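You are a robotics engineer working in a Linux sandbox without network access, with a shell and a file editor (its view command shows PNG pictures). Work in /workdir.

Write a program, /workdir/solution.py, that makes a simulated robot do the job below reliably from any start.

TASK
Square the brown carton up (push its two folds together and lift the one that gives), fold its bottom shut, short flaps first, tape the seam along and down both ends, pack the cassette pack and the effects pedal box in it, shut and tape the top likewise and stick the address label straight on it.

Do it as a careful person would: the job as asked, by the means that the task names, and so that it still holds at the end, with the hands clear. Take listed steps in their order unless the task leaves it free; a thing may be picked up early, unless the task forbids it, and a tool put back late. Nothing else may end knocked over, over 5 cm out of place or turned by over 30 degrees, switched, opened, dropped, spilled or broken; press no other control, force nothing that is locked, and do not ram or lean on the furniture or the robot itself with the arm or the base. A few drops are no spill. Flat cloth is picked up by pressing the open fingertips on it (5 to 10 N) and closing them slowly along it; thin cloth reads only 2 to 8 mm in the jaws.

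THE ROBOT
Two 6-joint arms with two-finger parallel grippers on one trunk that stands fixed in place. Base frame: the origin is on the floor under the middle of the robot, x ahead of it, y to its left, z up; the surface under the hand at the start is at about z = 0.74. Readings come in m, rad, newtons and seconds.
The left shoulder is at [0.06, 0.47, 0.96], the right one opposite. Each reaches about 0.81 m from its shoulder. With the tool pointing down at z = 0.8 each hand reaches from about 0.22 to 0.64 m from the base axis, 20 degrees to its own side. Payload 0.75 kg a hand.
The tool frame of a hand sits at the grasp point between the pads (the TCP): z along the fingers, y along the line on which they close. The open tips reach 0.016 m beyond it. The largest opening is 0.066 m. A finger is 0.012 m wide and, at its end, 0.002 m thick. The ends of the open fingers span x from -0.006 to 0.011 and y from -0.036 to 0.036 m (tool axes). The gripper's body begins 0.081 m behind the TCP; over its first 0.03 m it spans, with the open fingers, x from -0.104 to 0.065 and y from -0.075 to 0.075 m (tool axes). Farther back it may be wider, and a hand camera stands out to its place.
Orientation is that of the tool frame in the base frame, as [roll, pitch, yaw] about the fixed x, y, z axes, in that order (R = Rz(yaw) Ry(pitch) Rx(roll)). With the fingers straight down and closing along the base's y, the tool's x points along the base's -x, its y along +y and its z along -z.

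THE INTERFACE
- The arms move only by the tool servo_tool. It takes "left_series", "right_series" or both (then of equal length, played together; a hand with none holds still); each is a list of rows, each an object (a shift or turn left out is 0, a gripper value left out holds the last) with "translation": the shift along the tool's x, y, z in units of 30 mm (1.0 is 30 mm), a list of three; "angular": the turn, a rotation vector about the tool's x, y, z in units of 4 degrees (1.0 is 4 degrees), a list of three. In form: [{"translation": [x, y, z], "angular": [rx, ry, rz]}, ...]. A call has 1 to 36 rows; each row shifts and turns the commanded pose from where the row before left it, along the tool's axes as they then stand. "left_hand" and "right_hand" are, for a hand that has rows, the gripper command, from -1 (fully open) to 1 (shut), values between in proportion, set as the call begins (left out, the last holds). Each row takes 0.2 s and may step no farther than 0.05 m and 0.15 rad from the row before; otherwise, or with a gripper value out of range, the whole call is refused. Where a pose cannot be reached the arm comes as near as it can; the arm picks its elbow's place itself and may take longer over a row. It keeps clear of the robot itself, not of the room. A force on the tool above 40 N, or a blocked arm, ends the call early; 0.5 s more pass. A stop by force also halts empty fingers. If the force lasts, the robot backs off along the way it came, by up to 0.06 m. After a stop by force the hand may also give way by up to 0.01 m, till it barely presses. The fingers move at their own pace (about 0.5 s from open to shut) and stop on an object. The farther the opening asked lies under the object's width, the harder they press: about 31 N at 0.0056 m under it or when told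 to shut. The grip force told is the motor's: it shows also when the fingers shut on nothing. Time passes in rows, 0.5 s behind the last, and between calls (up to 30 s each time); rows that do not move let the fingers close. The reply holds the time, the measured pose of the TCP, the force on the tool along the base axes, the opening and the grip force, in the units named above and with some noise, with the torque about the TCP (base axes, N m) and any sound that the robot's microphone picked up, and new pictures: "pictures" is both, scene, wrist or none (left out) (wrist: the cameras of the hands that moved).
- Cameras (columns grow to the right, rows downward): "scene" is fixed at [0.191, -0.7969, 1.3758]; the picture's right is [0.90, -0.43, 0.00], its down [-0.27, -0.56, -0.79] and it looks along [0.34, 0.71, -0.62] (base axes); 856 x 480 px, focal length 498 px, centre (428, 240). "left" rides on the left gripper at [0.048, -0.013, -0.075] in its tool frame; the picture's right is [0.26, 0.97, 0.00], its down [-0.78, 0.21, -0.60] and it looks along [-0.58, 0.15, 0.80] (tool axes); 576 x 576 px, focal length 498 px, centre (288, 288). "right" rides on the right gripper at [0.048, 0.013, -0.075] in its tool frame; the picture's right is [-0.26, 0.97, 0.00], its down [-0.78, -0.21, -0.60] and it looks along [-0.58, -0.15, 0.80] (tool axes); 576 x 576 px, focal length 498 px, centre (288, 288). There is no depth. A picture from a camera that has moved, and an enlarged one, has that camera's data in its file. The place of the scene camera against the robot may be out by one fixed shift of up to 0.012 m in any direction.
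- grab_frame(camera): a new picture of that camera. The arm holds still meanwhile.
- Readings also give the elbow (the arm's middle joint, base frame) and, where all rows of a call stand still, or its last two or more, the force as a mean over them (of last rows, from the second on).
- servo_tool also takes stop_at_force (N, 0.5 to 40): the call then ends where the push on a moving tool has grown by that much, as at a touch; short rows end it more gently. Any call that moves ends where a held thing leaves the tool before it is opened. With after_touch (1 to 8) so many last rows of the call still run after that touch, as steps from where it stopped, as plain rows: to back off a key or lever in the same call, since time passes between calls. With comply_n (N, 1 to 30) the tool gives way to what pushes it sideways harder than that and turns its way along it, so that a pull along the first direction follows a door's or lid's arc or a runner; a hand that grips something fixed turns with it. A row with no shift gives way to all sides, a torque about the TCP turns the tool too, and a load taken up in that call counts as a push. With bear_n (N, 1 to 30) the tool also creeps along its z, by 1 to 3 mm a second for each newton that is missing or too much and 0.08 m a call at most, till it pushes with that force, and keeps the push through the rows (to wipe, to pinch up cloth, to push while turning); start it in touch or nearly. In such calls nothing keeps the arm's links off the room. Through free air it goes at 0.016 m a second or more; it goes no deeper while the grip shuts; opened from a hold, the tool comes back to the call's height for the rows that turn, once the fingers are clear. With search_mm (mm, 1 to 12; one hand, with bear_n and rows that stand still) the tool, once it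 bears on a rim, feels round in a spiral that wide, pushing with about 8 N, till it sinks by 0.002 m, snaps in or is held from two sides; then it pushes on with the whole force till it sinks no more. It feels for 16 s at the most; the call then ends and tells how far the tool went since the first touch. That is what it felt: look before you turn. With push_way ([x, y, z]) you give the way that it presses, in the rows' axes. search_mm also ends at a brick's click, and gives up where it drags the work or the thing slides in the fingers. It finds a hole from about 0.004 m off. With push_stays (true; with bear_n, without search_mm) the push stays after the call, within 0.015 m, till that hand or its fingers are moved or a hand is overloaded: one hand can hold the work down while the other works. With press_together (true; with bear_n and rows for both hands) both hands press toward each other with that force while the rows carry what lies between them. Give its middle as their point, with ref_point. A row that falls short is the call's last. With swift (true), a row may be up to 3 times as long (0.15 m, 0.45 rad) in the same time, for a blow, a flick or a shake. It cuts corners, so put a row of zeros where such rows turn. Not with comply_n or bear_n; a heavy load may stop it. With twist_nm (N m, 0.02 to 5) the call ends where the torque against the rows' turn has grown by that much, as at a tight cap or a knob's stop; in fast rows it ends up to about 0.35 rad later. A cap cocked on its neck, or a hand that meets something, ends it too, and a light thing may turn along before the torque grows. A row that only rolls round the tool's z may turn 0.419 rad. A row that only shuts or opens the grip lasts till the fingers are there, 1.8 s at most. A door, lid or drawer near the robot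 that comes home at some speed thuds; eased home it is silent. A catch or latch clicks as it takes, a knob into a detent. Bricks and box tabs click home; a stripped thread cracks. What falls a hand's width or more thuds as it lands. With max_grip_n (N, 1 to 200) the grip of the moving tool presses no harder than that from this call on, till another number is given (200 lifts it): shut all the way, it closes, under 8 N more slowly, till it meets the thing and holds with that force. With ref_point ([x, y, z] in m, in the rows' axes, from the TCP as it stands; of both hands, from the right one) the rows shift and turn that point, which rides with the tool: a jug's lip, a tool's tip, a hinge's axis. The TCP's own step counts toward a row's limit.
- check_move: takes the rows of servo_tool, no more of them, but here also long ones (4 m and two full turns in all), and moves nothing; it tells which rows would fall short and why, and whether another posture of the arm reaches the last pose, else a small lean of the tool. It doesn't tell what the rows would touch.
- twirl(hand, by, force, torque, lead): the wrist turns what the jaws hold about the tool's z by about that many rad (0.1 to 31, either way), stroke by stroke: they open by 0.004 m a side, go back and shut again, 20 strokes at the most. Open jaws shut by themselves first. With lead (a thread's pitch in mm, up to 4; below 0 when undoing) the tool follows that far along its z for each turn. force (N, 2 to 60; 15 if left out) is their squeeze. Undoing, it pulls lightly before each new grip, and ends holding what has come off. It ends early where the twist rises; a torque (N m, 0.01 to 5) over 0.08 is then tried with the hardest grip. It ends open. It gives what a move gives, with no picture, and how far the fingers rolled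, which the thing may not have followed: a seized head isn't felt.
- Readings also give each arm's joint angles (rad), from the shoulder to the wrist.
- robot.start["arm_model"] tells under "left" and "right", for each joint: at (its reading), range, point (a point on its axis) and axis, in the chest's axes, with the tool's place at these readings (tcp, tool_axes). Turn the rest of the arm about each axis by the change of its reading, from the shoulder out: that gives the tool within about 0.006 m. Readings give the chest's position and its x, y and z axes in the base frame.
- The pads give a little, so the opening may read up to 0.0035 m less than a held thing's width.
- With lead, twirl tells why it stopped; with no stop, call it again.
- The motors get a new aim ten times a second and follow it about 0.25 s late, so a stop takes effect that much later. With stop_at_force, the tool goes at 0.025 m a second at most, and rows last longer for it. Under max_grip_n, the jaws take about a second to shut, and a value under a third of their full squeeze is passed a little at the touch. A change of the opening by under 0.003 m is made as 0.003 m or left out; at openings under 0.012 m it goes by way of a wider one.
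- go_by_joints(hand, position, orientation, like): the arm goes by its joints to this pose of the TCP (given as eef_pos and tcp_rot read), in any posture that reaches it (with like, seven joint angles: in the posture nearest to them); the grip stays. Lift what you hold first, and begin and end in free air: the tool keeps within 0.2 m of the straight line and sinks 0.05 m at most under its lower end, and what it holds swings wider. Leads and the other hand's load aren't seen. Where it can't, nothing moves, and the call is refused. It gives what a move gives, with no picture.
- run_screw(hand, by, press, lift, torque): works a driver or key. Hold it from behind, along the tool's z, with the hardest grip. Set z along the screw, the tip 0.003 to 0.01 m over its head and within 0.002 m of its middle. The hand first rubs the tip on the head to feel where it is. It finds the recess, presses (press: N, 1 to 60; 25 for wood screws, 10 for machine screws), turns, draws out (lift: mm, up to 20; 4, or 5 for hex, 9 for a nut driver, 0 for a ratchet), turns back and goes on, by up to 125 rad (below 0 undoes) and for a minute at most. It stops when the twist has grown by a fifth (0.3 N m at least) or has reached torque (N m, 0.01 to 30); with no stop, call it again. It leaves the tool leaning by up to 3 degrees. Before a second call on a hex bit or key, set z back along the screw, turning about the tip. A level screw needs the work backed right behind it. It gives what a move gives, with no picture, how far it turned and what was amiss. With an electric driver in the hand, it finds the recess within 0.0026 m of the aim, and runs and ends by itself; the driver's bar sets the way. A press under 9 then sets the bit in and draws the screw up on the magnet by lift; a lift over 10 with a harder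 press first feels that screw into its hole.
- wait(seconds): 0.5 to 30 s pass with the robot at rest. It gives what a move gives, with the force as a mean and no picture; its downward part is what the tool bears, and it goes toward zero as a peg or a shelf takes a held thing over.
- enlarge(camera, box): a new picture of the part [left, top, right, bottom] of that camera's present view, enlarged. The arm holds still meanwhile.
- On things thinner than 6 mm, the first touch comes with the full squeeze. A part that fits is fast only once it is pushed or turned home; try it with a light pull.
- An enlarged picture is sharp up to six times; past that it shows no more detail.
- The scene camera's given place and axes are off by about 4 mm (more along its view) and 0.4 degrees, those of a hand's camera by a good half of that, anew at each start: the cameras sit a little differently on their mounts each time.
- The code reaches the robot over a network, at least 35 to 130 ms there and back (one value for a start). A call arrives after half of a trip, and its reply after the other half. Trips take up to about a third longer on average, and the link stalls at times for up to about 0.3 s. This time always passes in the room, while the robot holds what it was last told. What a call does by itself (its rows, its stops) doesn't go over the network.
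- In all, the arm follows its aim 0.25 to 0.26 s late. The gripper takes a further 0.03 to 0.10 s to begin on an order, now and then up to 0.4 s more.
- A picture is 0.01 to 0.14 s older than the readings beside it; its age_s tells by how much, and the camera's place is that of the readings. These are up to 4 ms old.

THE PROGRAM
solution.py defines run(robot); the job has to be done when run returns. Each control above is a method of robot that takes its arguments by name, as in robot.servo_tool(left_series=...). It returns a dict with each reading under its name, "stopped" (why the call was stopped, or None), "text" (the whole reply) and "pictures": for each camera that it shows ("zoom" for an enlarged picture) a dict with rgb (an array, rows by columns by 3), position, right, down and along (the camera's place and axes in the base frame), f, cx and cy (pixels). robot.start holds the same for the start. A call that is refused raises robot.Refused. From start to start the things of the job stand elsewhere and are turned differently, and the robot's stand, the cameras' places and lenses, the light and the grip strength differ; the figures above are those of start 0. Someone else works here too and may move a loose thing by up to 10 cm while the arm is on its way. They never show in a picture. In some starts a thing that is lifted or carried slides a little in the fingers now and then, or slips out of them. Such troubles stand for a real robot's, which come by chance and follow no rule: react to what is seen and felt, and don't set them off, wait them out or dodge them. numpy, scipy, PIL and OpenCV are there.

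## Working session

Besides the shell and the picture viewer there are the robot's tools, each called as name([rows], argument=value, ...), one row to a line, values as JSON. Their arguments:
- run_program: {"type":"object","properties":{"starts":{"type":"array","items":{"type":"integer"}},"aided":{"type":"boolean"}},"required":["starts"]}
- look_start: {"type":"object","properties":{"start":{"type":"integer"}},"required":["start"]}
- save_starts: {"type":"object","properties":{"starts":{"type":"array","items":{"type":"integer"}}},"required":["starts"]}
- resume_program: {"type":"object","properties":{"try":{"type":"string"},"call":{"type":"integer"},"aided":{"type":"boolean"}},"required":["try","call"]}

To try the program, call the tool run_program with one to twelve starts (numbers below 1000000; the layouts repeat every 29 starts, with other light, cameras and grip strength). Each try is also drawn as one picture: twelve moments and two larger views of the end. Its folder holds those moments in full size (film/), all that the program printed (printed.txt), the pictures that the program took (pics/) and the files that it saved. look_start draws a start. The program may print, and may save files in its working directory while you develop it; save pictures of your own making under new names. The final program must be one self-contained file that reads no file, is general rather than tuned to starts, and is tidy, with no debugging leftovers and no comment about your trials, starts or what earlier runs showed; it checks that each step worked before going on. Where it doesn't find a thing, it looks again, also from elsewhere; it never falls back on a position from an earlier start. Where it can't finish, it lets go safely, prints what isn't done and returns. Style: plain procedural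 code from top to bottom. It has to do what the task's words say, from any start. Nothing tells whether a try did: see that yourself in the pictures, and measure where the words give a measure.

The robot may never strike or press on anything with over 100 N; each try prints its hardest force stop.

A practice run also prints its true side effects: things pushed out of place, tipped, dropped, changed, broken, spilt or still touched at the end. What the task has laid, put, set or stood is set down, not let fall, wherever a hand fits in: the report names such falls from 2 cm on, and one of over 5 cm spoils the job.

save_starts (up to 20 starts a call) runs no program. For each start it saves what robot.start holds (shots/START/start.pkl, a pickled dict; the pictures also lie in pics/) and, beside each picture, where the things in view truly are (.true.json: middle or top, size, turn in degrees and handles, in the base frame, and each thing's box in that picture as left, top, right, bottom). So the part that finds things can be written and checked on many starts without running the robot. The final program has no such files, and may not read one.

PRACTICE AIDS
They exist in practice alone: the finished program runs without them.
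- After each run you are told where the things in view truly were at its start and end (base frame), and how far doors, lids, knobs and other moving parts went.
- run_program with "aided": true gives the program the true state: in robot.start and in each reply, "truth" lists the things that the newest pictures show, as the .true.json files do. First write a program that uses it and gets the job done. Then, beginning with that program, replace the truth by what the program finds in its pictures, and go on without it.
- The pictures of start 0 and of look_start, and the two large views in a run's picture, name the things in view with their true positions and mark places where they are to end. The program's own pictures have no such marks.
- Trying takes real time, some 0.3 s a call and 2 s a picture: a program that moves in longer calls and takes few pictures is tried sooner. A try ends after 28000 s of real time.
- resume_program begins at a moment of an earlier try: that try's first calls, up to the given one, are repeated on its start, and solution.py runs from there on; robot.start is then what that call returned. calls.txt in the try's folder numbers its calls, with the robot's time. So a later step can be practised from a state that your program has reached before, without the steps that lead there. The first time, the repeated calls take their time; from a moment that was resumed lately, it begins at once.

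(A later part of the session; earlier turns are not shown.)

```bash
cd /workdir; cat f/40_cal.py b.py x/dev.py x/hooks.py x/dev2.py x/c1.py tools/rp.py
```

```text
# ---------------------------------------------------------------- calibration on the leaflet

LEAFLET_WIDTH, LEAFLET_HEIGHT, LEAFLET_SLOPE = 0.42, 0.3, 60


def leaflet_axes(pose):
    """The middle of the leaflet's foot and its axes: across, up the sheet and out of it."""
    back = heading(pose[2])
    across, up = np.cross(back, UP), back * cos(LEAFLET_SLOPE) + UP * sin(LEAFLET_SLOPE)
    return at_height(pose, TABLE), np.column_stack([across, up, np.cross(across, up)])


def table_tint(view):
    points = grid(np.arange(0.35, 0.7, 0.01), np.arange(-0.7, 0.25, 0.01), [TABLE])
    values = sample(tints(view.rgb), project(view, points))
    return np.median(values[values[:, 1] > np.percentile(values[:, 1], 90) - 0.15], 0)


def find_leaflet(view):
    t = tints(view.rgb) - table_tint(view)
    white = (ramp(t[..., 1], -0.12, -0.22) * ramp(t[..., 2], -0.3, 0.1) - ramp(t[..., 1], -0.15, -0.05)).astype('f4')
    R, edge = leaflet_axes(vec(0, 0, 0))[1], LEAFLET_WIDTH / 2
    across, up = np.linspace(-edge + 0.02, edge - 0.02, 12), [0.02, 0.05, 0.08]
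    points, weights = [], []
    for gap in (0.005, 0.02):
        for sign in (1, -1):
            part = np.vstack([grid(across, [sign * gap], [0]), grid([sign * gap - edge, edge - sign * gap], up, [0])])
            points += list(part @ R.T + UP * TABLE)
            weights += [sign / 72] * len(part)
    pose, score = scan(view, white, vec(points), vec(weights), (0.5, -0.5, -35), (1.0, 0.2, 35))
    if score < 0.35:
        raise Trouble('the leaflet was not found')
    return pose


def note_leaflet(pose):
    foot, R = leaflet_axes(pose)
    edge, level = LEAFLET_WIDTH / 2, turn(UP, pose[2])
    S.things['leaflet'] = [block(foot, R, (-edge, 0, -0.03), (edge, LEAFLET_HEIGHT + 0.01, 0.003)),
                           block(foot, level, (0.13, -edge, 0), (0.2, edge, 0.26))]


def leaflet_views(h, pose, count):
    """Pictures of the leaflet from postures that differ in every joint."""
    foot, R = leaflet_axes(pose)
    options = []
    for _ in range(1500):
        eye = S.rng.uniform((0.25, -0.45, 0.9), (0.58, 0.35, 1.2))
        target = foot + R @ S.rng.uniform((-0.08, 0.07, 0), (0.08, 0.18, 0))
        if 0.2 < norm(target - eye) < 0.55 and unit(eye - target) @ R[:, 2] > 0.55:
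            options += [q for q in postures(h, *looking(h, eye, target, S.rng.uniform(0, 360)))
                        if slack(h, q) > 0.15 and abs(q[4]) > 0.15]
    options = vec(options)
    options = options[clearance(h, options) > S.gap]
    scaled = options / options.std(0) * vec(1.5, 1.5, 1.5, 1, 1, 0.7)
    chosen = [0]
    while len(chosen) < count:
        chosen.append(norm(scaled[:, None] - scaled[chosen]).min(1).argmax())
    views, left = [], list(options[chosen])
    while left:
        q = left.pop(np.argmin([norm(q - S.q[h]) for q in left]))
        if route(h, q) is not None:
            travel(h, q)
            pause(0.6)
            views.append(raw_view(h))
    return views


def leaflet_features(view, pose):
    """Features of the leaflet as seen square on: places on the sheet, rays and descriptors."""
    foot, R = leaflet_axes(pose)
    across, up = np.meshgrid(np.arange(-0.25, 0.25, 0.0007), np.arange(-0.04, 0.34, 0.0007))
    sheet = foot + across[..., None] * R[:, 0] + up[..., None] * R[:, 1]
    pixels = project(view, sheet)
    grey = sample(cv2.cvtColor(view.rgb, cv2.COLOR_RGB2GRAY), pixels)
    grey = cv2.createCLAHE(2.0, (4, 4)).apply(grey)
    keys, descriptors = cv2.SIFT_create(1200).detectAndCompute(grey, inside(view, pixels, 8).astype(np.uint8))
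    spots = vec([key.pt for key in keys]).reshape(-1, 2)
    rays = (sample(pixels.astype('f4'), spots) - view.middle) / view.f if keys else spots
    return spots * 0.0007, np.column_stack([rays, np.ones(len(rays))]), descriptors


def matching_rays(a, b):
    if min(len(a[0]), len(b[0])) < 20:
        return None
    pairs = [(m.queryIdx, m.trainIdx) for m, n in cv2.BFMatcher().knnMatch(a[2], b[2], 2)
             if m.distance < 0.75 * n.distance and norm(a[0][m.queryIdx] - b[0][m.trainIdx]) < 0.15]
    if len(pairs) < 15:
        return None
    i, j = np.transpose(pairs)
    good = cv2.findHomography(a[0][i], b[0][j], cv2.RANSAC, 0.0012)[1][:, 0] > 0
    if good.sum() < max(14, 0.35 * len(pairs)):
        return None
    keep = S.rng.permutation(np.flatnonzero(good))[:40]
    return a[1][i[keep]], b[1][j[keep]]


def solve_calibration(views, pose):
    """Finds the joint offsets and camera errors with which all pictures of the leaflet agree."""
    features = [leaflet_features(view, pose) for view in views]
    links_found = [(i, j, matching_rays(features[i], features[j])) for i, j in combinations(range(len(views)), 2)]
    links_found = [link for link in links_found if link[2] is not None]
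    for camera, need in ((LEFT, 8), (RIGHT, 8), (SCENE, 1)):
        if len({k for link in links_found for k in link[:2] if views[k].camera == camera}) < need:
            raise Trouble(f'the {camera} camera saw too little of the leaflet')
    first, second = (np.concatenate([[link[k]] * len(link[2][0]) for link in links_found]) for k in (0, 1))
    rays_first, rays_second = (np.vstack([link[2][k] for link in links_found]) for k in (0, 1))
    foot, axes = leaflet_axes(pose)
    usual = np.r_[[0.04] * 12, ([0.003] * 3 + [0.004] * 3) * 2, [0.01] * 3, [0.007] * 3, 0.1, 0.1, 0.03]

    def unpack(x):
        x = x * usual
        return {LEFT: x[:6], RIGHT: x[6:12]}, {LEFT: x[12:18], RIGHT: x[18:24], SCENE: x[24:30]}, x[30:]

    def misses(x):
        offset, errors, (a, b, out) = unpack(x)
        p, R = (vec(part) for part in zip(*(true_pose(view, offset, errors) for view in views)))
        normal = axes @ vec(a, b, 1)
        rays = np.einsum('nij,nj->ni', R[first], rays_first)
        points = p[first] + rays * (((foot - p[first]) @ normal + out) / (rays @ normal))[:, None]
        d = np.einsum('nij,ni->nj', R[second], points - p[second])
        return (d[:, :2] / d[:, 2:] - rays_second[:, :2]).ravel() * 500

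    x = np.zeros(len(usual))
    for scale in (30, 5, 1.5):
        weights = 0.15 / np.sqrt(1 + (misses(x) / scale) ** 2)
        x = least_squares(lambda y: np.r_[misses(y) * weights, y], x, max_nfev=8).x
    if np.median(np.abs(misses(x))) > 1.5:
        raise Trouble('the pictures of the leaflet do not agree')
    return unpack(x)[:2]


def calibrate():
    S.scene = raw_view(SCENE)
    pose = find_leaflet(S.scene)
    note_leaflet(pose)
    foot, R = leaflet_axes(pose)
    views = [S.scene, raw_close_up(foot + R[:, 1] * 0.1, 0.17)]
    for attempt in range(2):
        for h in HANDS:
            views += leaflet_views(h, pose, 12)
            park(h)
        try:
            S.offset, S.camera_error = solve_calibration(views, pose)
            break
        except Trouble:
            if attempt:
                raise
    take_readings(S.reply)
    for h in HANDS:
        aim_here(h)
        park(h)
    note_leaflet(find_leaflet(corrected(S.scene)))


def park(h):
    """Takes the arm aside, where it hides the least of the table from the scene camera."""
    if h not in S.rest:
        table = grid(np.arange(0.28, 0.8, 0.04), np.arange(-0.64, 0.34, 0.04), [TABLE + 0.04])
        options = [vec(-SIDE[h] * out, back, 1.75, 0, 1.35 - back, 0) for out in (-0.2, 0, 0.3, 0.6, 0.9)
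                   for back in (-0.3, -0.1, 0.1)]

        def hides(q):
            centres, radii = arm_balls(h, q[None], WIDE)
            return behind_balls(S.scene.p, table, centres[0], radii + 0.015).sum() + 4 * abs(q[0]) + abs(q[1] + 0.1)
        S.rest[h] = min(options, key=hides)
    if norm(S.q[h] - S.rest[h]) > 0.05:
        travel(h, S.rest[h])


def wake(robot):
    vars(S).clear()
    S.robot, S.rng = robot, np.random.default_rng(0)
    for name in 'q width goal sent force way trim bend carried load contact rest'.split():
        setattr(S, name, {})
    S.offset = {h: np.zeros(6) for h in HANDS}
    S.camera_error = {camera: np.zeros(6) for camera in (SCENE, LEFT, RIGHT)}
    S.things = {'unseen': [block(np.zeros(3), np.eye(3), (0.2, -0.9, 0), (1.1, 0.45, 0.82))],
                'wall': [block(np.zeros(3), np.eye(3), (0.95, -2, 0), (2, 2, 2))]}
    S.gap = 0.04
    take_readings(robot.start)
    S.scene = view_of(robot.start['pictures'][SCENE], SCENE)
    for h in HANDS:
        take_up(h)
        aim_here(h)
    for h in HANDS:
        park(h)


#!/usr/bin/env python3
# b.py [-r RUN NAME[:k]] extra files   |   b.py final
import sys,glob,pickle,base64,py_compile
a=sys.argv[1:]; s=''.join(open(f).read() for f in sorted(glob.glob('/workdir/f/*.py')))
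def records(run):
    f=open(glob.glob(f'/workdir/runs/{run}*')[0]+'/rec.pkl','rb')
    try:
        while True: yield pickle.load(f)
    except EOFError: pass
if a!=['final']:
    res=''
    if a and a[0]=='-r':
        name,k=(a[2].split(':')+['0'])[:2]; got=[x for x in records(a[1]) if x[0]=='call' and x[2]==name][int(k)]
        res=base64.b64encode(pickle.dumps((got[1],got[3]))).decode(); print('resume at call',got[1]); a=a[3:]
    s+=open('/workdir/x/dev.py').read()+open('/workdir/x/hooks.py').read()+''.join(open('/workdir/'+f).read() for f in a)+f'RESUME={res!r}\n'+open('/workdir/x/dev2.py').read()
open('/workdir/solution.py','w').write(s.rstrip('\n')+'\n'); py_compile.compile('/workdir/solution.py',doraise=True)
# ======== development wrapper
import pickle,base64,traceback,time,sys
np.set_printoptions(precision=3,suppress=True,linewidth=220)
D=SimpleNamespace(n=0,T={},Tn={},last={},depth=0,pics=0)
_log=open('log.txt','w',buffering=1); _v=open('verbose.txt','w',buffering=1)
def log(*a): print(f'[{D.n}]',*a,file=_log); print(f'[{D.n}]',*a,file=_v)
def vlog(*a): print(f'[{D.n}]',*a,file=_v)
def state():
    d={k:v for k,v in vars(S).items() if k not in ('robot',)}
    if 'reply' in d: d['reply']={k:v for k,v in d['reply'].items() if k not in ('pictures','truth','arm_model')}
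    if 'scene' in d: d['scene']=SimpleNamespace(**{**vars(d['scene']),'rgb':None})
    return d
def restore(d,robot):
    vars(S).clear(); vars(S).update(d); S.robot=robot; S.scene.rgb=np.zeros((480,856,3),np.uint8)
class Proxy:
    def __init__(s,robot): s.rb=robot; s.start=robot.start; s.Refused=robot.Refused; s.f=open('rec.pkl','wb'); s.note(robot.start)
    def note(s,r):
        if r.get('truth'):
            D.last={t['name']:t for t in r['truth']}; D.T.update(D.last); D.Tn.update({k:D.n for k in D.last})
    def __getattr__(s,name):
        f=getattr(s.rb,name)
        def g(**k):
            D.n+=1; r=f(**k); s.note(r)
            rr={a:b for a,b in r.items() if a!='pictures'}; rr['pictures']={a:{**b,'rgb':cv2.imencode('.png',b['rgb'],[cv2.IMWRITE_PNG_COMPRESSION,1])[1]} for a,b in (r.get('pictures') or {}).items()}
            pickle.dump(('reply',D.n,name,rr),s.f); s.f.flush()
            ex=[l for l in r['text'].split('\n') if l.startswith('heard') or 'out of reach' in l]
            if ex or r.get('stopped'): log('  !!',name,(r.get('stopped') or '')[:110],[x[:130] for x in ex])
            return r
        return g
def _snap(name):
    f=globals()[name]
    def g(*a,**k):
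        try: pickle.dump(('call',D.n,name,pickle.dumps((a,k,state(),D.T))),S.robot.f)
        except Exception as e: pickle.dump(('call',D.n,name,pickle.dumps(((),{},state(),D.T))),S.robot.f)
        S.robot.f.flush(); quiet=name in QUIET
        (vlog if quiet else log)(' '*D.depth+'>',name,*[x for x in a if isinstance(x,(str,int,float))]); D.depth+=1
        try: r=f(*a,**k)
        except Trouble as e:
            if not getattr(e,'seen',0): e.seen=1; log(' '*D.depth+'TROUBLE',e,[x.name+':'+str(x.lineno) for x in traceback.extract_tb(e.__traceback__) if x.name!='g'])
            raise
        finally: D.depth-=1
        if name in AFTER: r=AFTER[name](r,*a,**k)
        return r
    globals()[name]=g
_play=play
def play(paths,*a,**k):
    try: return _play(paths,*a,**k)
    finally:
        fr=[x for x in traceback.extract_stack()[:-1] if x.name not in ('move','grip','press','shift','g')][-1]
        for h in paths: vlog('   ',fr.name,fr.lineno,h[0],where(h)[0],'lag',(lag(h)*1000).round(1),'F',S.force[h].round(0),vec(S.reply[h+'_contact_force']).round(0),'w',round(S.width[h]*1000,1))
QUIET=set(); AFTER={}; TRACE=[]
TRACE=['calibrate','solve_calibration','find_leaflet']
def _cal(r,*a): log('  off',np.degrees(r[0][LEFT]).round(2),np.degrees(r[0][RIGHT]).round(2)); log('  cam',*[(np.r_[v[:3]*1000,np.degrees(v[3:])]).round(1) for v in r[1].values()]); return r
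AFTER['solve_calibration']=_cal
for _n in TRACE:
    if _n in globals(): _snap(_n)
_run=globals().get('dev_run') or run
def run(robot):
    t=time.process_time(); p=Proxy(robot)
    if RESUME:
        D.n,blob=pickle.loads(base64.b64decode(RESUME)); D.args,_,d,D.T=pickle.loads(blob); restore(d,p)
    try: _run(p)
    except Exception: log(traceback.format_exc()[-1200:])
    try: pickle.dump(('call',D.n,'END',pickle.dumps(((),{},state(),D.T))),p.f); p.f.flush()
    except Exception: pass
    log('END cpu',round(time.process_time()-t))
def dev_run(robot):
    wake(robot); calibrate(); picture(SCENE)
    for n in ('brown carton','address label','cassette pack','effects pedal box','red tape gun'):
        if n not in D.T: continue
        t=D.T[n]; c=vec(t['centre'])+(heading(t['yaw'])*0.075 if n=='brown carton' else 0); close_up(c,0.24 if n in('brown carton','red tape gun') else 0.12)
        for h in HANDS:
            opts=[q for k in range(300) for q in postures(h,*looking(h,c+unit(S.rng.normal(0,0.5,3)*vec(1,1,0)+UP)*0.3,c,S.rng.uniform(0,360))) if slack(h,q)>0.2 and clearance(h,q)[0]>0.05]
            if opts and (n!='brown carton' or 1) and not (h==RIGHT and n in ('cassette pack','effects pedal box')):
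                grip(h,WIDE); travel(h,min(opts,key=lambda q:norm(q-S.q[h]))); settle(h); log(n,h,'lag',lag(h)*1000); picture(h); park(h)
# offline replay helpers
import glob,pickle,json,os,sys,time
exec(''.join(open(f).read() for f in sorted(glob.glob('/workdir/f/*.py'))))
np.set_printoptions(precision=3,suppress=True,linewidth=220)
def records(run):
    f=open(glob.glob(f'/workdir/runs/{run}*')[0]+'/rec.pkl','rb'); out=[]
    try:
        while True: out.append(pickle.load(f))
    except (EOFError,pickle.UnpicklingError): pass
    return out
def decode(r): return {**r,'pictures':{a:{**b,'rgb':cv2.imdecode(b['rgb'],1)} for a,b in r['pictures'].items()}}
class Done(Exception): pass
class Replay:
    class Refused(Exception): pass
    def __init__(s,recs,n): s.r={x[1]:x for x in recs if x[0]=='reply'}; s.n=n; s.T={}
    def __getattr__(s,name):
        def g(**k):
            s.n+=1; s.k=k
            if s.n not in s.r or s.r[s.n][2]!=name: raise Done(f'{s.n} {name}')
            r=decode(s.r[s.n][3]); s.T.update({t['name']:t for t in r.get('truth',[])}); return r
        return g
def at(recs,name,k=0):
    x=[x for x in recs if x[0]=='call' and x[2]==name][k]; a,kw,d,T=pickle.loads(x[3])
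    vars(S).clear(); vars(S).update(d); S.robot=Replay(recs,x[1]); S.robot.T=T; S.scene.rgb=np.zeros((480,856,3),np.uint8); return a,kw
def save(p,rgb): cv2.imwrite(p,np.ascontiguousarray(rgb[:,:,::-1]))
def tile(ims,cols,w,path='/workdir/view/a.png'):
    ims=[cv2.resize(i,(w,int(i.shape[0]*w/i.shape[1])),interpolation=cv2.INTER_AREA) for i in ims]; rows=[]
    for k in range(0,len(ims),cols):
        r=ims[k:k+cols]; H=max(i.shape[0] for i in r); rows.append(np.hstack([np.pad(i,((0,H-i.shape[0]),(0,0),(0,0))) for i in r]+[np.zeros((H,w*(cols-len(r)),3),np.uint8)]))
    save(path,np.vstack(rows))
```

```bash
cd /workdir; cat mk.sh; wc src/* ; cat src/fold0.py src/fold1.py exp/s1.py exp/s2.py exp/p1.py
```

```text
#!/usr/bin/env python3
# usage: mk.sh [-r try call] files...
import sys,pickle,base64,py_compile
a=sys.argv[1:]; res=''
if a[0]=='-r':
    f=open(f'/workdir/runs/{a[1]}/state.pkl','rb'); want=int(a[2]); got=None
    try:
        while True:
            x=pickle.load(f)
            if x[0]==want and got is None: got=x
            if got is not None and 'T' not in got[1] and 'T' in x[1]: got[1]['T']=x[1]['T']
    except EOFError: pass
    res=base64.b64encode(pickle.dumps(got)).decode(); assert got; a=a[3:]
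s=''.join(open('/workdir/'+f).read() for f in ['src/base0.py','src/log.py','src/kin.py','src/mot1.py']+a)
s+=f'RESUME={res!r}\n'+open('/workdir/src/dev1.py').read()
open('/workdir/solution.py','w').write(s); py_compile.compile('/workdir/solution.py',doraise=True)
import os; os.system('python3 /workdir/tools/dry.py')
   41   138  1824 src/base0.py
    9    24   418 src/clamp0.py
    4    15   281 src/clamp1.py
   23    82   952 src/dev1.py
   45   162  2754 src/fold0.py
   18    57  1022 src/fold1.py
    8    43   681 src/gbj.py
   31   108  1731 src/gun0.py
   43   106  2297 src/kin.py
    2     5    91 src/log.py
   95   311  4377 src/mot0.py
  125   437  6095 src/mot1.py
   28   107  1602 src/mot2.py
   16    43   767 src/off9.py
   22    70  1328 src/tape0.py
  510  1708 26220 total
def box(T):
    f,b=A(T['brown carton front wall']['centre'] if 'brown carton front wall' in T else T['brown carton']['centre']),A(T['brown carton back wall']['centre'])
    a=np.radians(T['brown carton']['yaw']); return (f+b)/2,A(np.cos(a),np.sin(a),0)
def fpose(P,n,r,al,ga,off=0.004):
    al,ga=np.radians(al),np.radians(ga)
    tip=P+r*(UP*np.cos(al)-n*np.sin(al))+off*(n*np.cos(al)+UP*np.sin(al))
    R=frame(-n*np.sin(ga)-UP*np.cos(ga),-n*np.cos(ga)+UP*np.sin(ga))
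    return tip-R@A(-0.003,0,0.016),R
def lpose(c,u,h,r,al,off=0.005,up=0,out=0,ga=0.8):
    n=np.cross(UP,u)*SIDE[h]; m=u*SIDE[h]; al=np.radians(al)
    tip=c+n*0.0767+r*(UP*np.cos(al)-n*np.sin(al))+off*(n*np.cos(al)+UP*np.sin(al))+UP*up+m*out
    R=frame(-m*np.sin(ga)-UP*np.cos(ga),-m*np.cos(ga)+UP*np.sin(ga))
    return tip-R@A(0,0,0.016),R
def lpose2(c,u,h,r,al,off=0.004,up=0,out=0,lean=0.3,along=0.9):
    n=-np.cross(UP,u)*SIDE[h]; m=u*SIDE[h]; al=np.radians(al)
    tip=c+n*0.0767+r*(UP*np.cos(al)-n*np.sin(al))+off*(n*np.cos(al)+UP*np.sin(al))+UP*up+m*out
    R=frame(-(m*along+n*lean+UP*0.8),-UP)
    return tip-R@A(0,0,0.016),R
def hold(c,d,s,z,w=0.0,ga=0.8):
    R=frame(-d*np.sin(ga)-UP*np.cos(ga),-UP)
    return c+d*s+np.cross(-d,UP)*-w+UP*z-R@A(0.008,0,0.016),R
def dirn(a): return A(np.cos(np.radians(a)),np.sin(np.radians(a)),0)
def strad(c,m,n,s,a,z,rho,ga=50):
    # inner tip: s inside of long flap n, a inside of the short hinge at end m, z over the hinge
    ga,rho=np.radians(ga),np.radians(rho); zt=-m*np.sin(ga)-UP*np.cos(ga); k=UP*np.sin(ga)-m*np.cos(ga)
    e=n*np.cos(rho)+k*np.sin(rho); up=k*np.cos(rho)-n*np.sin(rho)
    R=frame(zt,-up); tip=c+m*(0.1067-a)+n*(0.0767-s)+UP*z
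    return tip+e*0.033-zt*0.016,R
def keys(K,n):
    K=A(K); return [K[i]+(K[i+1]-K[i])*t for i in range(len(K)-1) for t in np.arange(1,n+1)/n]
def guard(lim=0.028):
    for h in HANDS:
        if S.r['stopped'] or np.linalg.norm(meas(S.r,h)[0]-S.cmd[h][0])>lim: raise RuntimeError('lag')
def seen(d):
    T=snap(S.c); c,u=box(T); c[2]=S.c[2]; S.c=c; d=u*np.sign(u@d); return c,d,-np.cross(d,UP)
def lever(c,m,n,a,r,be,bh,ga=45,off=0.002):
    # outer tip on the long flap n at radius r and angle be; hand turned about the hinge by bh
    be,bh,ga=np.radians([be,bh,ga]); k=UP*np.cos(bh)-n*np.sin(bh); e=n*np.cos(bh)+UP*np.sin(bh)
    zt=-m*np.sin(ga)-k*np.cos(ga); R=frame(zt,-k)
    tip=c+UP*0.0035+m*(0.1067-a)+n*0.0767+r*(UP*np.cos(be)-n*np.sin(be))+off*(n*np.cos(be)+UP*np.sin(be))
    return tip-e*0.033-zt*0.016,R
def shove(c,m,n,a,r,be,ga=50,off=0.003):
    be,ga=np.radians([be,ga]); R=frame(-n*np.sin(ga)-UP*np.cos(ga),-UP)
    tip=c+UP*0.0035+m*(0.1067-a)+n*0.0767+r*(UP*np.cos(be)-n*np.sin(be))+off*(n*np.cos(be)+UP*np.sin(be))
    return tip-R@A(0.005,0,0.016),R
HL,HW=0.1067,0.0767
def pt(s,w,z): return S.c+S.d*s+np.cross(S.d,UP)*w+UP*z
def look(half=0.2):
    T=snap(S.c,half); T={**S.T,**T}; c,u=box(T); c[2]=S.c[2]; S.c=c; S.d=u*np.sign(u@S.d); S.f=np.cross(S.d,UP); print('     c',c.round(4),np.degrees(np.arctan2(S.d[1],S.d[0])).round(1))
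def lean(m,ga): ga=np.radians(ga); return -m*np.sin(ga)-UP*np.cos(ga)
def creaser(a,z,ga,w,s=0.04):
    R=frame(lean(S.d,ga),S.f); e=R[:,1]*np.sign(R[:,1]@-S.d)
    return pt(HL-a,s-HW,z)-e*w/2-R[:,2]*0.016,R
def poker(m,s,w,z,ga):
    R=frame(lean(m,ga),-UP); return pt(s,w,z)-R[:,2]*0.016,R
def about(pose,P,w): Q=rv(w); return P+Q@(pose[0]-P),Q@pose[1]
def arc(r,be,off=0.003):
    be=np.radians(be); return r*np.sin(be)-off*np.cos(be),0.0035+r*np.cos(be)+off*np.sin(be)
def go(h,P,**k): play(**{h:P},**k); sh(h); guard()
def flappinch(m,side,a,r,ga):
    R=frame(lean(m,ga),-UP); return S.c+m*(HL-a)+S.f*side*HW+UP*(0.0035+r)-R[:,2]*0.016,R
def holder(s,w,z,ga=46):
    R=frame(lean(S.d,ga),-UP); return pt(s,w,z)-R@A(0.008,0,0.016),R
def run(robot):
    a=np.radians(-90); u=A(np.cos(a),np.sin(a),0); v=A(-u[1],u[0],0); c=A(0.49,-0.055,0.74)
    hz=unit(v+0.55*u); Rl=frame(hz*0.72-UP*0.69,np.cross(UP,hz)); 
    tip=c+u*0.015-v*0.14; pl=tip-Rl[:,2]*0.016
    jmv('left',pl+UP*0.12,Rl,grip=1); mv('left',pl+UP*0.02); settle('left'); touch('left',coarse=0.016); sh('left'); z0=meas(S.r,'left')[0][2]
    mv('left',A(pl[0],pl[1],z0+0.0055)); settle('left'); sh('left'); pic('left')
    mv('left',S.cmd['left'][0]+v*0.02,step=0.003); sh('left'); pic('left'); tr(S.r)
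    mv('left',S.cmd['left'][0]-UP*0.012,step=0.004); sh('left'); pic('left'); T=snap(c+u*0.07); c=A(T['brown carton']['centre']); c[2]=0.74
    Rr=frame(-u*np.cos(0.7)-UP*np.sin(0.7),v); low=Rr[:,1]*np.sign(-Rr[2,1])*0.034+Rr[:,2]*0.016
    p=c+u*0.275-v*0.02-low
    jmv('right',p+UP*0.1,Rr,grip=-1); mv('right',p+UP*0.02); settle('right'); touch('right',coarse=0.016); sh('right')
    mv('right',S.cmd['right'][0]-u*0.035+UP*0.003,step=0.004); sh('right'); snap(c+u*0.07)
    for a0,a1 in ((0,10),(10,25),(25,50),(50,90)):
        P=[]
        for a in np.radians(np.arange(a0+2.5,a1+1,2.5)):
            P.append((c+u*0.105-v*0.02+0.135*(u*np.cos(a)+UP*np.sin(a))-low,Rr))
        play(right=P); sh('right'); sh('left'); T=snap(c+u*0.07)
        if T['brown carton left wall']['now']<a1*0.4: break
def run(robot):
    a=np.radians(-88); u=A(np.cos(a),np.sin(a),0); v=A(-u[1],u[0],0); c=A(0.492,-0.044,0.74)
    Rr=S.cmd['right'][1]; low=Rr[:,1]*np.sign(-Rr[2,1])*0.034+Rr[:,2]*0.016
    at=lambda a,r=0.125:c+u*0.105-v*0.02+r*(u*np.cos(np.radians(a))+UP*np.sin(np.radians(a)))-low
    def arc(a0,a1): play(right=[(at(a),Rr) for a in np.linspace(a0,a1,int(abs(a1-a0)/5)+1)])
    def ang():
        r=zoom(c+u*0.07,0.2); return truth(r)['brown carton back wall']['now']*-1+180
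    def free():
        p=S.cmd['right'][0]; mv('right',p+u*0.1-UP*0.01,p+u*0.2-UP*0.01,step=0.012); return ang()
    a=free(); print('84 ->',a); robot.wait(seconds=20); print('later',ang())
    for top,w in ((94,5),(94,30),(110,1),(110,30)):
        mv('right',at(a-10)+u*0.06,at(a-10)); arc(a-10,top); robot.wait(seconds=w); b=ang(); a=free(); print(top,w,b,'->',a)
    robot.wait(seconds=30); print('later',ang())
def run(robot):
    T=snap(A(0.46,-0.147,0.8)); c,u=cpose(T); v=np.cross(UP,u)
    mboth(lambda h:(S.cmd[h][0]+UP*0.16-SIDE[h]*u*-0.04,S.cmd[h][1]))
    b=A(T['brown carton back wall']['centre']); print(b)
    for s in (1,-1):
        R=frame(v,u*s); print(s,ik('right',b-v*0.06,R), ik('right',A(0.42,-0.175,0.93),Rz(-np.pi/2)@rv(-u*np.pi/2)@R))
    R=frame(v,u); Rt=rv(-u*0.3)@R
    jmv('right',b-v*0.17+UP*0.12,Rt,grip=-1); mv('right',(b-v*0.16+UP*0.01,Rt),(b-v*0.12,rv(-u*0.15)@R),(b-v*0.09,R)); settle('right'); pic('right')
    mv('right',b-v*0.058,step=0.008); settle('right'); mv('right',S.cmd['right'][0],grip=1); sh('right'); pic('right'); snap(c)
    p=S.cmd['right'][0]
    mv('right',p+UP*0.08,step=0.01); sh('right'); snap(c)
    R2=rv(-u*np.pi/2)@R
    mv('right',(A(0.47,-0.17,0.99),R2),turn=0.08); sh('right'); snap(c)
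    mv('right',(A(0.42,-0.185,0.97),Rz(-np.pi/2)@R2),turn=0.08); sh('right'); snap(c)
    mv('right',A(0.42,-0.185,0.923),step=0.008); sh('right'); snap(c)
    mv('right',S.cmd['right'][0],grip=0); mv('right',S.cmd['right'][0]+UP*0.12); snap(c)
```

```bash
cd /workdir; cat exp/f11.py exp/f14.py src/gun0.py src/tape0.py
```

```text
def run(robot):
    w=0.066; S.ang=dict(B=0,near=0,far=0)
    jmv('left',*creaser(-0.06,0.1,35,w),grip=opening(w)); mv('left',creaser(-0.02,0.062,35,w)); settle('left')
    go('left',[creaser(*k,w) for k in keys([(-0.02,0.062,35),(0.005,0.062,35),(0.02,0.057,35),(0.042,0.04,25)],4)]); snap(S.c)
    go('left',[creaser(*k,w) for k in keys([(0.042,0.04,25),(0.048,0.0,22)],5)]); snap(S.c)
    go('left',[creaser(*k,w) for k in keys([(0.048,0.0,22),(0.05,-0.03,22)],5)]); snap(S.c)
    for w in (0.052,0.04,0.028,0.016):
        go('left',[creaser(w*0.93-0.002,-0.032,22,w)],lg=opening(w))
    look(); robot.wait(seconds=12); snap(S.c); pic('left')
    go('left',[creaser(*k,0.055) for k in keys([(0.016,-0.032,22),(0.045,-0.03,22),(0.04,0.03,25),(0.0,0.06,35)],3)],lg=opening(0.055)); look()
def swing(side,b0,b1,drop=0.006):
    P0=S.cmd['left']; n=int(np.ceil(abs(b1-b0)/5))
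    go('left',[about(P0,pt(0,side*HW,0.0035-drop),-side*S.d*np.radians((b1-b0)*k/n)) for k in range(1,n+1)])
def take(side):
    jmv('left',*flappinch(S.d,side,-0.05,0.075,80),grip=opening(0.04),flip=1); mv('left',flappinch(S.d,side,-0.012,0.064,80)); settle('left'); print(np.degrees(S.q['left']).round())
    mv('left',flappinch(S.d,side,0.03,0.057,80),step=0.01); mv('left',S.cmd['left'][0],grip=1); sh('left')
def leave(side):
    S.robot.wait(seconds=8); snap(S.c); swing(side,76,48); p,R=S.cmd['left']; mv('left',p+UP*0.005,grip=opening(0.018)); mv('left',p+UP*0.005-R[:,2]*0.07,step=0.012); look()
def run(robot):
    mv('left',creaser(-0.05,0.09,45,0.055)); S.ang=dict(B=0,near=0)
    take(1); S.ang=None
    p,R=S.cmd['right']; mv('right',(p+UP*0.01-S.f*0.005,rv(np.cross(UP,S.f)*-0.08)@R),step=0.004); mv('right',S.cmd['right'][0],grip=0); mv('right',S.cmd['right'][0]+UP*0.11)
    mv('left',S.cmd['left'][0]-UP*0.006,step=0.004); look(); S.ang=dict(near=0,far=0)
    f=lambda a,z,w=-0.012:poker(unit(-S.d-S.f*np.clip((0.045-a)*7,0,0.6)),a-HL,w,z,50)
    jmv('right',*f(-0.05,0.11),grip=1); mv('right',f(-0.02,0.062)); settle('right')
    go('right',[f(*k) for k in keys([(-0.02,0.062),(0.005,0.062),(0.025,0.057),(0.045,0.038),(0.055,0.01),(0.055,-0.01)],4)]); look(); S.ang=dict(near=0)
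    swing(1,0,45)
    go('right',[f(*k) for k in keys([(0.055,-0.01),(0.05,0.005),(0.03,0.02),(-0.005,0.04)],3)]); mv('right',S.cmd['right'][0]+A(0,-0.08,0.03),S.cmd['right'][0]+A(-0.1,-0.15,0.05))
    swing(1,45,76); leave(1); S.ang=dict(far=45)
    take(-1); mv('left',S.cmd['left'][0]-UP*0.006,step=0.004); swing(-1,0,76); leave(-1); S.ang=dict(A=90)
    jmv('left',*holder(0.13,0.0,0.11),grip=-1,flip=0); mv('left',holder(0.06,0.0,0.07)); settle('left')
    go('left',path('left',holder(0.06,0,0.02),step=0.008)); look()
    go('left',path('left',holder(0.06,0,-0.018),step=0.005),lg=opening(0.05)); look()
    u=dirn(10); v=np.cross(UP,u); gc=A(0.529,-0.486,0.769)
    R=frame(lean(-u,40),u); p=gc-u*0.043-v*0.017; p[2]=0.765; S.ang=None
    jmv('right',p+UP*0.12,R,grip=opening(0.05),flip=0)
    mv('right',p+UP*0.04,step=0.015); settle('right'); mv('right',p,step=0.01); settle('right'); mv('right',p,p,p,grip=1); sh('right')
    Rg=np.column_stack([u,v,UP]); S.g=(R.T@(gc+Rg@ROLLER-p),R.T@Rg)
    mv('right',p+UP*0.1,p+UP*0.2,step=0.01); gunsee(0.2)
    S.armed=1; S.ang=dict(A=90)
    jmv('right',*gpose(pt(-0.17,0,0.03),S.d,80),flip=0); gunsee(0.2); print(np.degrees(S.q['right']).round()); pic('right'); pic('left')
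from scipy.optimize import least_squares
ROLLER=A(0.1415,-0.051,0.0); HANDLE=A(-0.093,-0.017,0)
def gunpose(g,R0):
    c=A(g['centre']); h=A(g['handles'][0])
    def f(x):
        R=rv(x)@R0; u=R[:,0]
        return np.r_[(c+R@HANDLE-h)/0.001,(np.degrees(np.arccos(np.clip(R[2,2],-1,1)))-g['tilt'])/0.7,np.degrees(wrap(np.arctan2(u[1],u[0])-np.radians(g['yaw'])))*np.hypot(u[0],u[1])/0.7,x/0.3]
    s=least_squares(f,np.zeros(3)); return c,rv(s.x)@R0
def gunsee(half=0.15,at=None,h='right'):
    p,R=meas(S.r,h)
    r=zoom(p+R@S.g[0]*0.8 if at is None else at,half,cam=S.cam); S.n+=1
    T=truth(r); g=T.get('red tape gun')
    if g:
        c,Rg=gunpose(g,R@S.g[1]); ro=c+Rg@ROLLER; S.g=(R.T@(ro-p),R.T@Rg)
        print('   roller',ro.round(3),'u',Rg[:,0].round(2),'w',Rg[:,2].round(2),'in tool',(S.g[0]*1000).round(0),'rot',"psi",np.degrees(np.arctan2(S.g[1][2,0],abs(S.g[1][0,0]))).round(1),"yaw",np.degrees(S.g[1][1,0]).round(1),"roll",np.degrees(S.g[1][1,2]).round(1))
    new=[(n,T[n]) for n in T if 'tape' in n and n!='red tape gun']
    if new: print('   ',new)
    return T
def gpose(ro,d,el):
    # travel direction d (horizontal), handle elevation el
    el=np.radians(el); u=-(d*np.cos(el)+UP*np.sin(el)); w=np.cross(-d,UP); Rg=np.column_stack([u,np.cross(w,u),w])
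    R=Rg@S.g[1].T; return A(ro)-R@S.g[0],R
def gpath(*way,d,step=0.01,turn=5):
    out=[]
    for (a,ea),(b,eb) in zip(way,way[1:]):
        n=max(1,int(np.ceil(max(np.linalg.norm(A(b)-a)/step,abs(eb-ea)/turn))))
        out+=[gpose(A(a)+(A(b)-a)*k/n,d,ea+(eb-ea)*k/n) for k in range(1,n+1)]
    return out
def txt():
    t=S.r['text']; L=[l for l in t.split('\n') if not l.startswith(('left_','right_','chest','time_s'))]
    if L: print('   text:',L)
def rp(s,z,w=0): return pt(s,w,0.005+z)
def gway(K,step=0.005):
    # rows of s, z, elevation, force along d, force up
    K=A(K); out=[]
    for a,b in zip(K,K[1:]):
        n=int(max(1,np.ceil(max(np.hypot(*(b-a)[:2])/step,abs(b[2]-a[2])/4,np.hypot(*(b-a)[3:])/2.5))))
        for k in range(1,n+1):
            x=a+(b-a)*k/n; out.append((*gpose(rp(x[0],x[1]),S.d,x[2]),S.d*x[3]+UP*x[4]))
    return out
def gm(*K,step=0.005,left=None):
    S.at['right']=S.g[0]; play(right=gway([S.k,*K],step),left=left); S.k=K[-1]; gs(K[-1])
def gs(tag=''):
    p,R=meas(S.r,'right'); ro=p+R@S.g[0]-S.c-UP*0.005; u=(R@S.g[1])[:,0]; F=A(S.r['right_contact_force']); L=A(S.r['left_contact_force'])
    print(f'[{S.calls}]',A(tag).round(3),'roller s,w,z',(A(ro@S.d,ro@S.f,ro[2])*1000).round(1),'el',np.degrees(np.arctan2(-u[2],-u@S.d)).round(1),'F',A(F@S.d,F@S.f,F[2]).round(1),'L',A(L@S.d,L@S.f,L[2]).round(1),'T',(A(S.r['right_torque'])@S.f).round(2),S.r['right_width'])
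def see():
    g=S.g; gunsee(0.2); S.g=g; look(); pic('left')
def side(z,s=0.06,w=0.058,k=1.0,ga=58): return poker(unit(S.d+S.f*k),s,w,z,ga)
def corner(e,a0,a1,el0,el1,F,T=2.0,n=4):
    out=[]
    for t in np.linspace(0,1,n+1):
        a=np.radians(a0+(a1-a0)*t); c,s=np.cos(a),np.sin(a); out.append((e-c*0.0115,s*0.0115,el0+(el1-el0)*t,F*c+T*s,-F*s+T*c))
    return out
```

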